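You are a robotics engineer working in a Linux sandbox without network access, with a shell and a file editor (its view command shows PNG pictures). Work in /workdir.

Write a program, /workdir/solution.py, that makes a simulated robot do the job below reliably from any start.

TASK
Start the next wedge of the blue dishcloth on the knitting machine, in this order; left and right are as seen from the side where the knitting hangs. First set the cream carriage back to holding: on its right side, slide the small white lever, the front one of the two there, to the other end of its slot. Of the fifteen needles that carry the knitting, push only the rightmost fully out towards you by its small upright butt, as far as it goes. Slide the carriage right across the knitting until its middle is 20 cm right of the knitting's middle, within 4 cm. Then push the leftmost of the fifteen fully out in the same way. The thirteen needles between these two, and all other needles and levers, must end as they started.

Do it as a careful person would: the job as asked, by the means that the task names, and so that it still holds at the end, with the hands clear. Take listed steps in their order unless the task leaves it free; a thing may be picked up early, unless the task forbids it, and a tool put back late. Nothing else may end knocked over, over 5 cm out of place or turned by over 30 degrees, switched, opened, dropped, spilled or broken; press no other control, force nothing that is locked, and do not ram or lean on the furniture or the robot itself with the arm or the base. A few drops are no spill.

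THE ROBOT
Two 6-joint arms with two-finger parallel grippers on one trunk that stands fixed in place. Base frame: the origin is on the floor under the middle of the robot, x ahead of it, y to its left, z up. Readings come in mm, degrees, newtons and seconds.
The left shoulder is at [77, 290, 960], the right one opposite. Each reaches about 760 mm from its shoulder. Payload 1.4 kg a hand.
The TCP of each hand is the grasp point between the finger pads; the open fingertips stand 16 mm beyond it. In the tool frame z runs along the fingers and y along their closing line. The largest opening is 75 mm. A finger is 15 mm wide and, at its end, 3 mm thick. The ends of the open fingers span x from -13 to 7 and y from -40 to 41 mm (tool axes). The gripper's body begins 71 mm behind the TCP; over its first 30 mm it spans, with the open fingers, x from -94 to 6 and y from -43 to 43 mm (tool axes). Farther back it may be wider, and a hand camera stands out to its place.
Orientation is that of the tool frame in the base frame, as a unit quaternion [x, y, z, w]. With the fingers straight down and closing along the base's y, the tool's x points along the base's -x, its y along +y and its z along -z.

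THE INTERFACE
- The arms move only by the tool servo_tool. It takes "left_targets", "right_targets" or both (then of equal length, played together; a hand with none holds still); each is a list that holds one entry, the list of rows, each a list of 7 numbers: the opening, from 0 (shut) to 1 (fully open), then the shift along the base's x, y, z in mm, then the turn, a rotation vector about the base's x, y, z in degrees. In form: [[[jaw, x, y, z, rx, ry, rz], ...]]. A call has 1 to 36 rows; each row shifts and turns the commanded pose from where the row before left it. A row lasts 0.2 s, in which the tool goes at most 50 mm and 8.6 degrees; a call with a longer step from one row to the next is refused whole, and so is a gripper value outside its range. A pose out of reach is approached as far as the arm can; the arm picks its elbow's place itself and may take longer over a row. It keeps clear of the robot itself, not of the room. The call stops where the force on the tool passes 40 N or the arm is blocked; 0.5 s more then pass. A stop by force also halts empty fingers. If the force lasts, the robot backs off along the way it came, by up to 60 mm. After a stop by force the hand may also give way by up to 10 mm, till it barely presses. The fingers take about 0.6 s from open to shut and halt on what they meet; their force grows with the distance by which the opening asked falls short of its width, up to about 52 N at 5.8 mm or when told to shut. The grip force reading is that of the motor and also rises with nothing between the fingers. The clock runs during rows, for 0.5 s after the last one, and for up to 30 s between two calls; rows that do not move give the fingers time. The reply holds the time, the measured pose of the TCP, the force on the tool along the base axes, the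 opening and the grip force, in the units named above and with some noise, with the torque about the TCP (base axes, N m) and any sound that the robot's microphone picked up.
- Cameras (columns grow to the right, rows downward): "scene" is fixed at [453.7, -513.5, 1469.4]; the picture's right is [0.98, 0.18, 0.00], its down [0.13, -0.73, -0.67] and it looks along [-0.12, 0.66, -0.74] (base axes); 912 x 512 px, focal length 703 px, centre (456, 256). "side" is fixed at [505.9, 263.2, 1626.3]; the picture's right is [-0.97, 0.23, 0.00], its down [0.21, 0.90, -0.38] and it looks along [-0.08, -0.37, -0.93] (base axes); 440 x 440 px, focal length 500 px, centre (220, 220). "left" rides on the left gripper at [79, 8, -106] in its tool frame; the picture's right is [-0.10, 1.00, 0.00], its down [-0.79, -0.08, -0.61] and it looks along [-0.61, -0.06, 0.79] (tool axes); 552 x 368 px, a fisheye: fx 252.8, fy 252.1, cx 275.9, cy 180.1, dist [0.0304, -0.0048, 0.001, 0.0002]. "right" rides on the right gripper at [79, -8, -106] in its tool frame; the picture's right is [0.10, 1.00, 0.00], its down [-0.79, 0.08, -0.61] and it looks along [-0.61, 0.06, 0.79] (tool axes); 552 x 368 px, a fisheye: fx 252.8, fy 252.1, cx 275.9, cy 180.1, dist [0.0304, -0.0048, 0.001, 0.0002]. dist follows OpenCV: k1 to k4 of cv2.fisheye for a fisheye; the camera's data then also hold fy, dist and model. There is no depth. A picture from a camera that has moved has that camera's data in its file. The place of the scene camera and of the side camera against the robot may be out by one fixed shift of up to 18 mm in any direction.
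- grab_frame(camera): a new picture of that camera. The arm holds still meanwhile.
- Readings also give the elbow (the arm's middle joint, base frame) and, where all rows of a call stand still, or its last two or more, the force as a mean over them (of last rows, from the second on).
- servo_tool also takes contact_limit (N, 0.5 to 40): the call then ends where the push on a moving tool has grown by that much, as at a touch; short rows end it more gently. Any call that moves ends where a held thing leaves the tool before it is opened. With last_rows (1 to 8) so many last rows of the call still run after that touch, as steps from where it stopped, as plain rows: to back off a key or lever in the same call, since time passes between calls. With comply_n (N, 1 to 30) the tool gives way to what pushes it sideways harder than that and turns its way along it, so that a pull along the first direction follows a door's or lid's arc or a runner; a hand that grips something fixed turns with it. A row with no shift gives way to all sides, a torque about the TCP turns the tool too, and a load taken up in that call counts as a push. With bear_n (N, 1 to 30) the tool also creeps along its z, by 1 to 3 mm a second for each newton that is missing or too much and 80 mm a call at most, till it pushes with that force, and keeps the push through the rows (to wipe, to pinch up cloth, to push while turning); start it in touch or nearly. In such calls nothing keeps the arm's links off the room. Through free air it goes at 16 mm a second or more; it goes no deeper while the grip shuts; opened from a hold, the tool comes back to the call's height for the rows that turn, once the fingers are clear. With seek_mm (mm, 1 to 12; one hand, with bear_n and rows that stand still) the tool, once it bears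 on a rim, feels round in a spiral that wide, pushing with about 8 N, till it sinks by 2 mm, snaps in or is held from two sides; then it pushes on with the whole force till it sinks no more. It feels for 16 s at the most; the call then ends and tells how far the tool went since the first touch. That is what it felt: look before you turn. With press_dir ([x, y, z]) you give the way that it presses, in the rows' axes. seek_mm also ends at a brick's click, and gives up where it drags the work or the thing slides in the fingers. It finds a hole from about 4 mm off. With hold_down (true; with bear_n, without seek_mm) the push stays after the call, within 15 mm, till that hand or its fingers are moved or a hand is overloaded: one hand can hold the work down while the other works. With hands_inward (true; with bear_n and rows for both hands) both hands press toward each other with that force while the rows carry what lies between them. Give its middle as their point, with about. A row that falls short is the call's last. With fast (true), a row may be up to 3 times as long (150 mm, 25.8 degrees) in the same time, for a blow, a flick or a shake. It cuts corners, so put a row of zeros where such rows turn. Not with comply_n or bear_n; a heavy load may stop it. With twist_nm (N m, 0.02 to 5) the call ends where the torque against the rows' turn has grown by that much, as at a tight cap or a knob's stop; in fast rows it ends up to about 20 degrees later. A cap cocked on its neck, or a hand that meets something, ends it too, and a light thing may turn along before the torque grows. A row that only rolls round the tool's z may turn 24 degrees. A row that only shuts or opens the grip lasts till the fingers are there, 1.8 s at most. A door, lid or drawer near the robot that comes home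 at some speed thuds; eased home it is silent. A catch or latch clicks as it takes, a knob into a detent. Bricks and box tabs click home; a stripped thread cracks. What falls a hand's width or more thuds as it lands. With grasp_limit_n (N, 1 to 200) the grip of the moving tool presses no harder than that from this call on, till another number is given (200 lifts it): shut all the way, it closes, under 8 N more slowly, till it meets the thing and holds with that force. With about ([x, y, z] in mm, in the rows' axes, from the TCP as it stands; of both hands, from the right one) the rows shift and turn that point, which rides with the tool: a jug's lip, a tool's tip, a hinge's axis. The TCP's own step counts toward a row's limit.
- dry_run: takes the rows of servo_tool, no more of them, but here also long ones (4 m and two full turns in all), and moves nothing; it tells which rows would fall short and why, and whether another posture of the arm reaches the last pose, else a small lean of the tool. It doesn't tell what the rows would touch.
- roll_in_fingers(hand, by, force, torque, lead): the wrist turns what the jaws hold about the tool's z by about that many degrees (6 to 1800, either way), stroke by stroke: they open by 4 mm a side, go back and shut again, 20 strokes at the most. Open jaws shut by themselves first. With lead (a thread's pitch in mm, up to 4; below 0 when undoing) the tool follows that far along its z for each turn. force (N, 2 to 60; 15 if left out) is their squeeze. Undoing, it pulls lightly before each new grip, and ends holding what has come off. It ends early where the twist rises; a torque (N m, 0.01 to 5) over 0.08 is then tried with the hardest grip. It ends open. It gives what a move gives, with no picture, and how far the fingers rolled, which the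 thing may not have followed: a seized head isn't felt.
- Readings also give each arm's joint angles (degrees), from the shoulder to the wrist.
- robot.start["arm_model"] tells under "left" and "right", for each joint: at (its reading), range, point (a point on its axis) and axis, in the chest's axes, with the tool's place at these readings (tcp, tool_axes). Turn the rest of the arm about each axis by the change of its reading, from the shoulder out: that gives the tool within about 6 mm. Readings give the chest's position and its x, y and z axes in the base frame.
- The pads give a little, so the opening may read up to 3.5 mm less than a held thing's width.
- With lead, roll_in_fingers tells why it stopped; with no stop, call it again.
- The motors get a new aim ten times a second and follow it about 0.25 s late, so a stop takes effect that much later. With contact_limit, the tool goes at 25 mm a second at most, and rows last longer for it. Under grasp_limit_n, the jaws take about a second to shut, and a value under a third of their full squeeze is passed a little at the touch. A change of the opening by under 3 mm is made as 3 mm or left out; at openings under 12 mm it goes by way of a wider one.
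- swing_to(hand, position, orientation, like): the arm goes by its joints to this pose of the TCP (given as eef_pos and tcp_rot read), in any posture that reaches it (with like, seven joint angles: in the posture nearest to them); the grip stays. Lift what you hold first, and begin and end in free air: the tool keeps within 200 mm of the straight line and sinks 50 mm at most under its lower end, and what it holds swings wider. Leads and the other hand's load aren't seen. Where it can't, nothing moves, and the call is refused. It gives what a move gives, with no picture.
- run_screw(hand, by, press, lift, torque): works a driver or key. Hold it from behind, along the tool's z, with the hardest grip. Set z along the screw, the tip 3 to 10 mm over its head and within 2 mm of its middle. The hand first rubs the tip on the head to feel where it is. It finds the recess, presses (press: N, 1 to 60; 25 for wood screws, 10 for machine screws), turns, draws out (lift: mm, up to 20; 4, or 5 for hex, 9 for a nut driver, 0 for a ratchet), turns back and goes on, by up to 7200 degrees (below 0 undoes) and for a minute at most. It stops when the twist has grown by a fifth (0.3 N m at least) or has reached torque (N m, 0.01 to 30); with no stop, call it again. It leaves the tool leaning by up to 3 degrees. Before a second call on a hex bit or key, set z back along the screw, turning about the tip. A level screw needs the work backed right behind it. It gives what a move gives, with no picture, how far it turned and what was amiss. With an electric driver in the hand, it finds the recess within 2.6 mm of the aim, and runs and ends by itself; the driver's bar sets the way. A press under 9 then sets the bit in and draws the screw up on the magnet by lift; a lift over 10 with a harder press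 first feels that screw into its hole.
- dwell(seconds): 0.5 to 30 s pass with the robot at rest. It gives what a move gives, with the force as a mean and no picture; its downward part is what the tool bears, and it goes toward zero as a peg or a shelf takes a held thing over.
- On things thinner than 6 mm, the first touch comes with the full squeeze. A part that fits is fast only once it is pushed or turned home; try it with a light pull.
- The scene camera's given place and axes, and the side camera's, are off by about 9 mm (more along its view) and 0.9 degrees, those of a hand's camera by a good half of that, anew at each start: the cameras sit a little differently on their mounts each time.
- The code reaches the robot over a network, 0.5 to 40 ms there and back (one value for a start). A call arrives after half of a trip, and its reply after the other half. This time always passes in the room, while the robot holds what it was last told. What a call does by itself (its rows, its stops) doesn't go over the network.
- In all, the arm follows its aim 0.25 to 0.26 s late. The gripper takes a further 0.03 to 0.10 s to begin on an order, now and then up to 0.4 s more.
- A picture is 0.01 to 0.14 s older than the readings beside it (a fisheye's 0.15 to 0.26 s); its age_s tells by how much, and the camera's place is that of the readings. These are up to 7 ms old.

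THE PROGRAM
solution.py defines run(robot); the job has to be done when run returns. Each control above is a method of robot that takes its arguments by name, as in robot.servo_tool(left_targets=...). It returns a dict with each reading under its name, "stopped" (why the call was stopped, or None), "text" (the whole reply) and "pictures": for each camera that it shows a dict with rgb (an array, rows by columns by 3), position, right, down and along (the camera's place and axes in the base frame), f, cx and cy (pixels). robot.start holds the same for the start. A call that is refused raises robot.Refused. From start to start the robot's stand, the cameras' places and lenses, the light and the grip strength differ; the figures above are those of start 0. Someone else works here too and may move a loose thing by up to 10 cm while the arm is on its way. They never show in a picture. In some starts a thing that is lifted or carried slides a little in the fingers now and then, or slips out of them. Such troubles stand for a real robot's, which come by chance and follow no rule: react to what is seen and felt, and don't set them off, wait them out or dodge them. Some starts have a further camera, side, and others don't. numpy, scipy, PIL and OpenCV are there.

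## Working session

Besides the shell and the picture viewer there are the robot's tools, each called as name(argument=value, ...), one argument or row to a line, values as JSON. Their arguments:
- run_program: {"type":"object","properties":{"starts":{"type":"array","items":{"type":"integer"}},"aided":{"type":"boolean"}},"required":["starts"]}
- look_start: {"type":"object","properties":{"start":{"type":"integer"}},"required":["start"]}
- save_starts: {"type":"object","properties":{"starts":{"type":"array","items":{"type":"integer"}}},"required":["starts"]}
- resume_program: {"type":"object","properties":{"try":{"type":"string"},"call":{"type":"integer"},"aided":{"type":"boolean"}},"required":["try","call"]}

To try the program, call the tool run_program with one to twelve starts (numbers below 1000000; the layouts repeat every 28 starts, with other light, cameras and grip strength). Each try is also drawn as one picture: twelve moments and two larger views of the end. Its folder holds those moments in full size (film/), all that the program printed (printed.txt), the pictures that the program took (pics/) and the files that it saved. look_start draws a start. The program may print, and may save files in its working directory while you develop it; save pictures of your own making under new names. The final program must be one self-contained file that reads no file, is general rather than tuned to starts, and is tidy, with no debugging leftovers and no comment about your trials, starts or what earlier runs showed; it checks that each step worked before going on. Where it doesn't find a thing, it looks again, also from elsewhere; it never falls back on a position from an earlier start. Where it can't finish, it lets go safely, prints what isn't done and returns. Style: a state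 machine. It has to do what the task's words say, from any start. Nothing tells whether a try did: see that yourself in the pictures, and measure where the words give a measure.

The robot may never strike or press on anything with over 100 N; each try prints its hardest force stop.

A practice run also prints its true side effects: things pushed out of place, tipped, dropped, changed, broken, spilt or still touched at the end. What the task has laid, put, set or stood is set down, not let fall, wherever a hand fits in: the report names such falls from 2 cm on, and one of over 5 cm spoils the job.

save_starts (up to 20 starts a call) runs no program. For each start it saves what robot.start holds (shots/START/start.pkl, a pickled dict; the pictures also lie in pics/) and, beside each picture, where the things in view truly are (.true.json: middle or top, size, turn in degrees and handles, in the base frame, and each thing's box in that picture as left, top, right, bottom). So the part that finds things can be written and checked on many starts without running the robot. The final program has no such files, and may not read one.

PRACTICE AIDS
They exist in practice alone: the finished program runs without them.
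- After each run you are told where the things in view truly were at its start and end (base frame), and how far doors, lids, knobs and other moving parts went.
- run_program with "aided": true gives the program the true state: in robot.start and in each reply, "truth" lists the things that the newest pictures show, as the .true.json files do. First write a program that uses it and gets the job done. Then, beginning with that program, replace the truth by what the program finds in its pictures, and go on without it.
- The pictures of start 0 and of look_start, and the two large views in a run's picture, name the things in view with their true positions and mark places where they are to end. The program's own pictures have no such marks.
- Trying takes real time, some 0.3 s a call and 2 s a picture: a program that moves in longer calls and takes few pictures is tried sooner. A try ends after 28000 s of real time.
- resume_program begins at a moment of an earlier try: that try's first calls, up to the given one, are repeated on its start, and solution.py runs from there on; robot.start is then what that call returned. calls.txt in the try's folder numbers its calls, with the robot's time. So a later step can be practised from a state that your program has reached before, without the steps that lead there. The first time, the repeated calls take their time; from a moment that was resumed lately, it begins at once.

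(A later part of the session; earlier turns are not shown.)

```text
truly, at the start (base frame, mm): right hold lever middle [524.0, 147.0, 805.0], slid to 13.0 (shut 0.0, open 13.0); first left needle middle [533.0, -47.0, 795.0], slid to 22.2 (shut 0.0, open 70.0); carriage middle [494.0, 226.0, 813.0], slid to -276.0 (shut -440.0, open 440.0); fifteenth left needle middle [533.0, 44.0, 795.0], slid to 22.5 (shut 0.0, open 70.0); knitting middle [457.0, -2.0, 756.0], its own corners [[449.0, 25.0, 718.0], [458.0, -53.0, 745.0], [458.0, -50.0, 781.0], [458.0, 46.0, 781.0]], 20% lying open; second left needle middle [533.0, -40.0, 795.0], slid to 22.2 (shut 0.0, open 70.0); third left needle middle [533.0, -34.0, 795.0], slid to 22.2 (shut 0.0, open 70.0); fourth left needle middle [533.0, -27.0, 795.0], slid to 22.2 (shut 0.0, open 70.0); twelfth right needle middle [556.0, -125.0, 795.0], slid to 0.0 (shut 0.0, open 70.0); thirteenth right needle middle [556.0, -131.0, 795.0], slid to 0.0 (shut 0.0, open 70.0); eleventh right needle middle [556.0, -118.0, 795.0], slid to 0.0 (shut 0.0, open 70.0); fourteenth right needle middle [556.0, -138.0, 795.0], slid to 0.0 (shut 0.0, open 70.0); tenth right needle middle [556.0, -112.0, 795.0], slid to 0.0 (shut 0.0, open 70.0); fifteenth right needle middle [556.0, -144.0, 795.0], slid to 0.0 (shut 0.0, open 70.0); ninth right needle middle [556.0, -105.0, 795.0], slid to 0.0 (shut 0.0, open 70.0); sixteenth right needle middle [556.0, -151.0, 795.0], slid to 0.0 (shut 0.0, open 70.0)
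truly, at the end (base frame, mm): right hold lever middle [537.0, -262.0, 805.0], slid to 0.0 (shut 0.0, open 13.0); first left needle middle [486.0, -47.0, 795.0], slid to 69.5 (shut 0.0, open 70.0); carriage middle [494.0, -184.0, 813.0], slid to 133.7 (shut -440.0, open 440.0); fifteenth left needle middle [486.0, 44.0, 795.0], slid to 69.5 (shut 0.0, open 70.0); fifteenth left needle latch middle [421.0, 44.0, 790.0], turned to 16.3 degrees (shut 14.0, open 172.0); eleventh left needle latch middle [468.0, 18.0, 790.0], turned to 17.0 degrees (shut 14.0, open 172.0); tenth left needle latch middle [468.0, 12.0, 790.0], turned to 14.7 degrees (shut 14.0, open 172.0); ninth left needle latch middle [468.0, 5.0, 790.0], turned to 16.4 degrees (shut 14.0, open 172.0); eighth left needle latch middle [468.0, -1.0, 790.0], turned to 17.0 degrees (shut 14.0, open 172.0); seventh left needle latch middle [468.0, -8.0, 790.0], turned to 17.0 degrees (shut 14.0, open 172.0); sixth left needle latch middle [468.0, -14.0, 790.0], turned to 14.7 degrees (shut 14.0, open 172.0); fifth left needle latch middle [468.0, -21.0, 790.0], turned to 16.4 degrees (shut 14.0, open 172.0); first left needle latch middle [430.0, -47.0, 790.0], turned to 169.6 degrees (shut 14.0, open 172.0); fourth left needle latch middle [468.0, -27.0, 790.0], turned to 16.3 degrees (shut 14.0, open 172.0); third left needle latch middle [468.0, -34.0, 790.0], turned to 16.4 degrees (shut 14.0, open 172.0); knitting middle [457.0, -2.0, 756.0], its own corners [[449.0, 25.0, 718.0], [458.0, -53.0, 745.0], [458.0, -50.0, 781.0], [458.0, 46.0, 781.0]], 20% lying open
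truly, parts that move: right hold lever slides from 0 (shut) to 13 (open) mm: 13 at the start, -0 to 13 on the way, 0 at the end; first left needle slides from 0 (shut) to 70 (open) mm: 22.2 at the start, 22.2 to 69.5 on the way, 69.5 at the end; carriage slides from -440 (shut) to 440 (open) mm: -276 at the start, -276.1 to 133.7 on the way, 133.7 at the end; fifteenth left needle slides from 0 (shut) to 70 (open) mm: 22.5 at the start, 22.1 to 69.5 on the way, 69.5 at the end; second left needle slides from 0 (shut) to 70 (open) mm: 22.2 at the start, 22.2 to 22.2 on the way, 22.2 at the end; third left needle slides from 0 (shut) to 70 (open) mm: 22.2 at the start, 22.1 to 22.2 on the way, 22.1 at the end; fourth left needle slides from 0 (shut) to 70 (open) mm: 22.2 at the start, 22.1 to 22.2 on the way, 22.1 at the end; twelfth right needle slides from 0 (shut) to 70 (open) mm: 0 at the start, 0 to 0 on the way, 0 at the end
The next wedge is started.
```

View /workdir/runs/034_start337781/film.png

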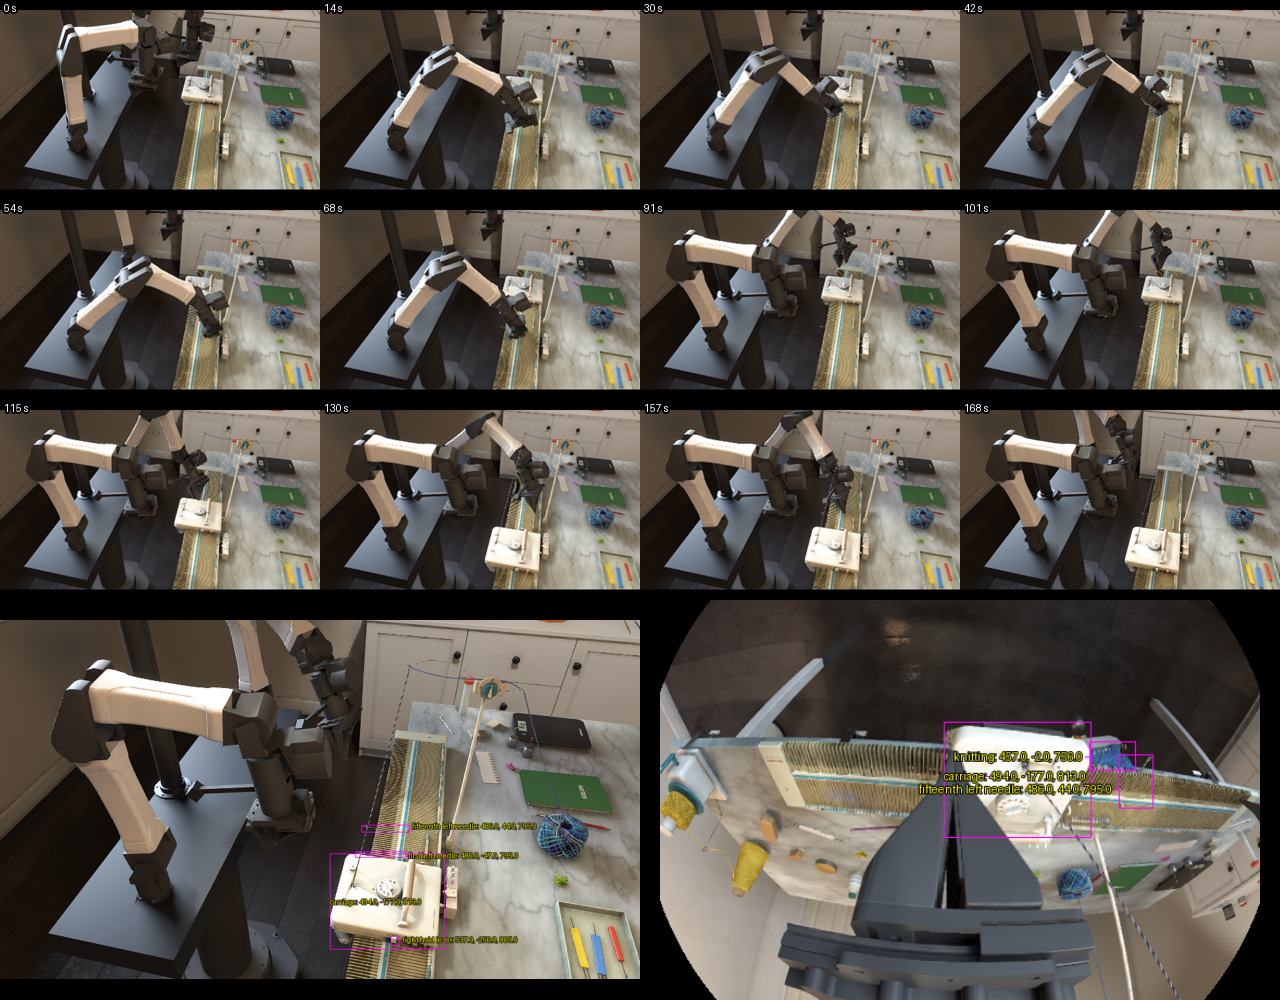

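View /workdir/runs/034_start559020/film.png

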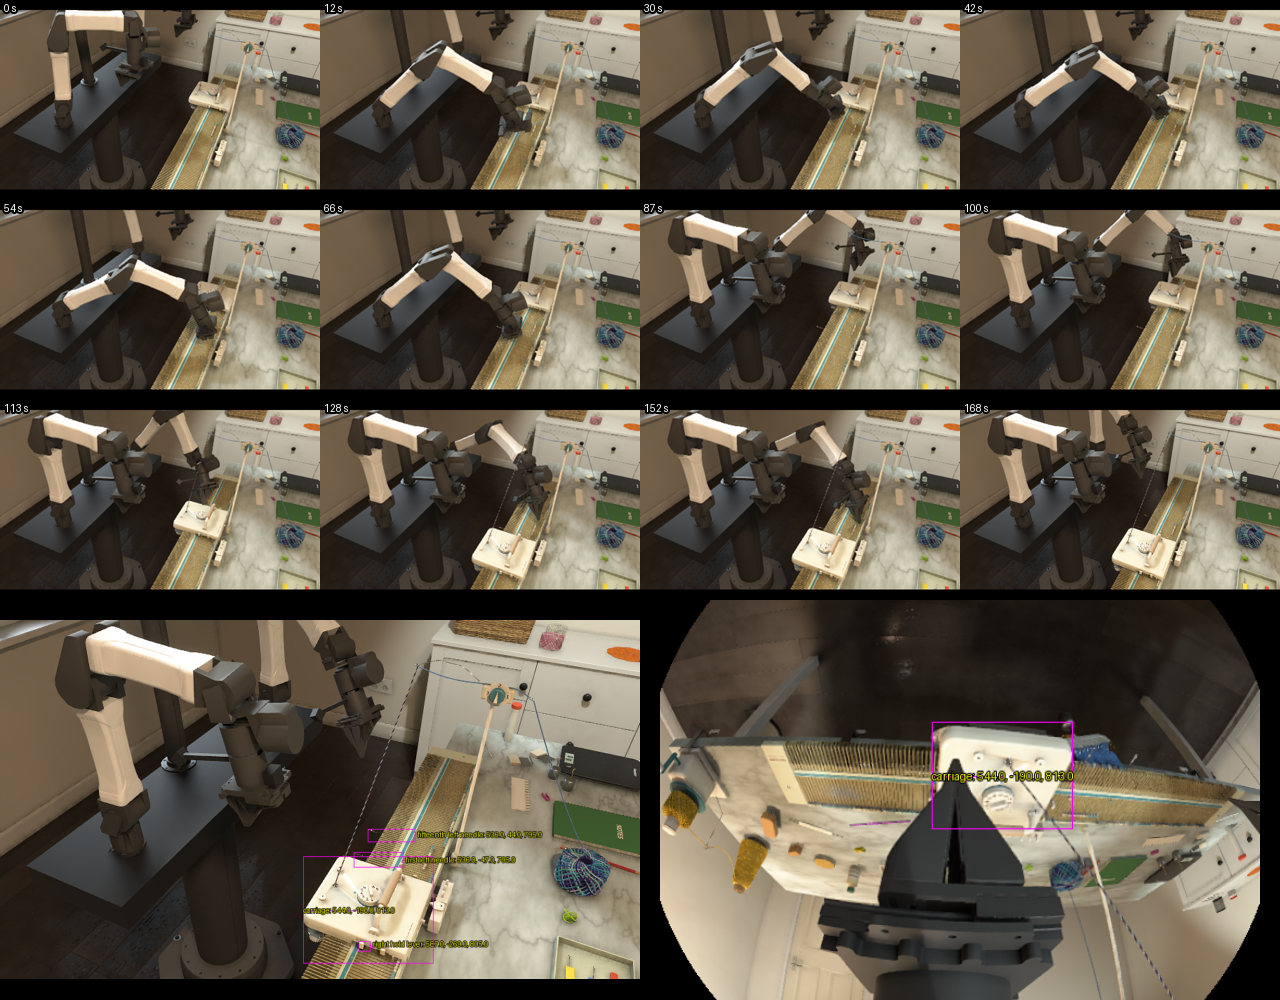

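```bash
cd /workdir; md5sum solution.py; cat runs/034_*/printed.txt | sort | uniq -c
```

```text
d08ae0014c9190e7ee93a75cbc189a74  solution.py
     12 The next wedge is started.
```

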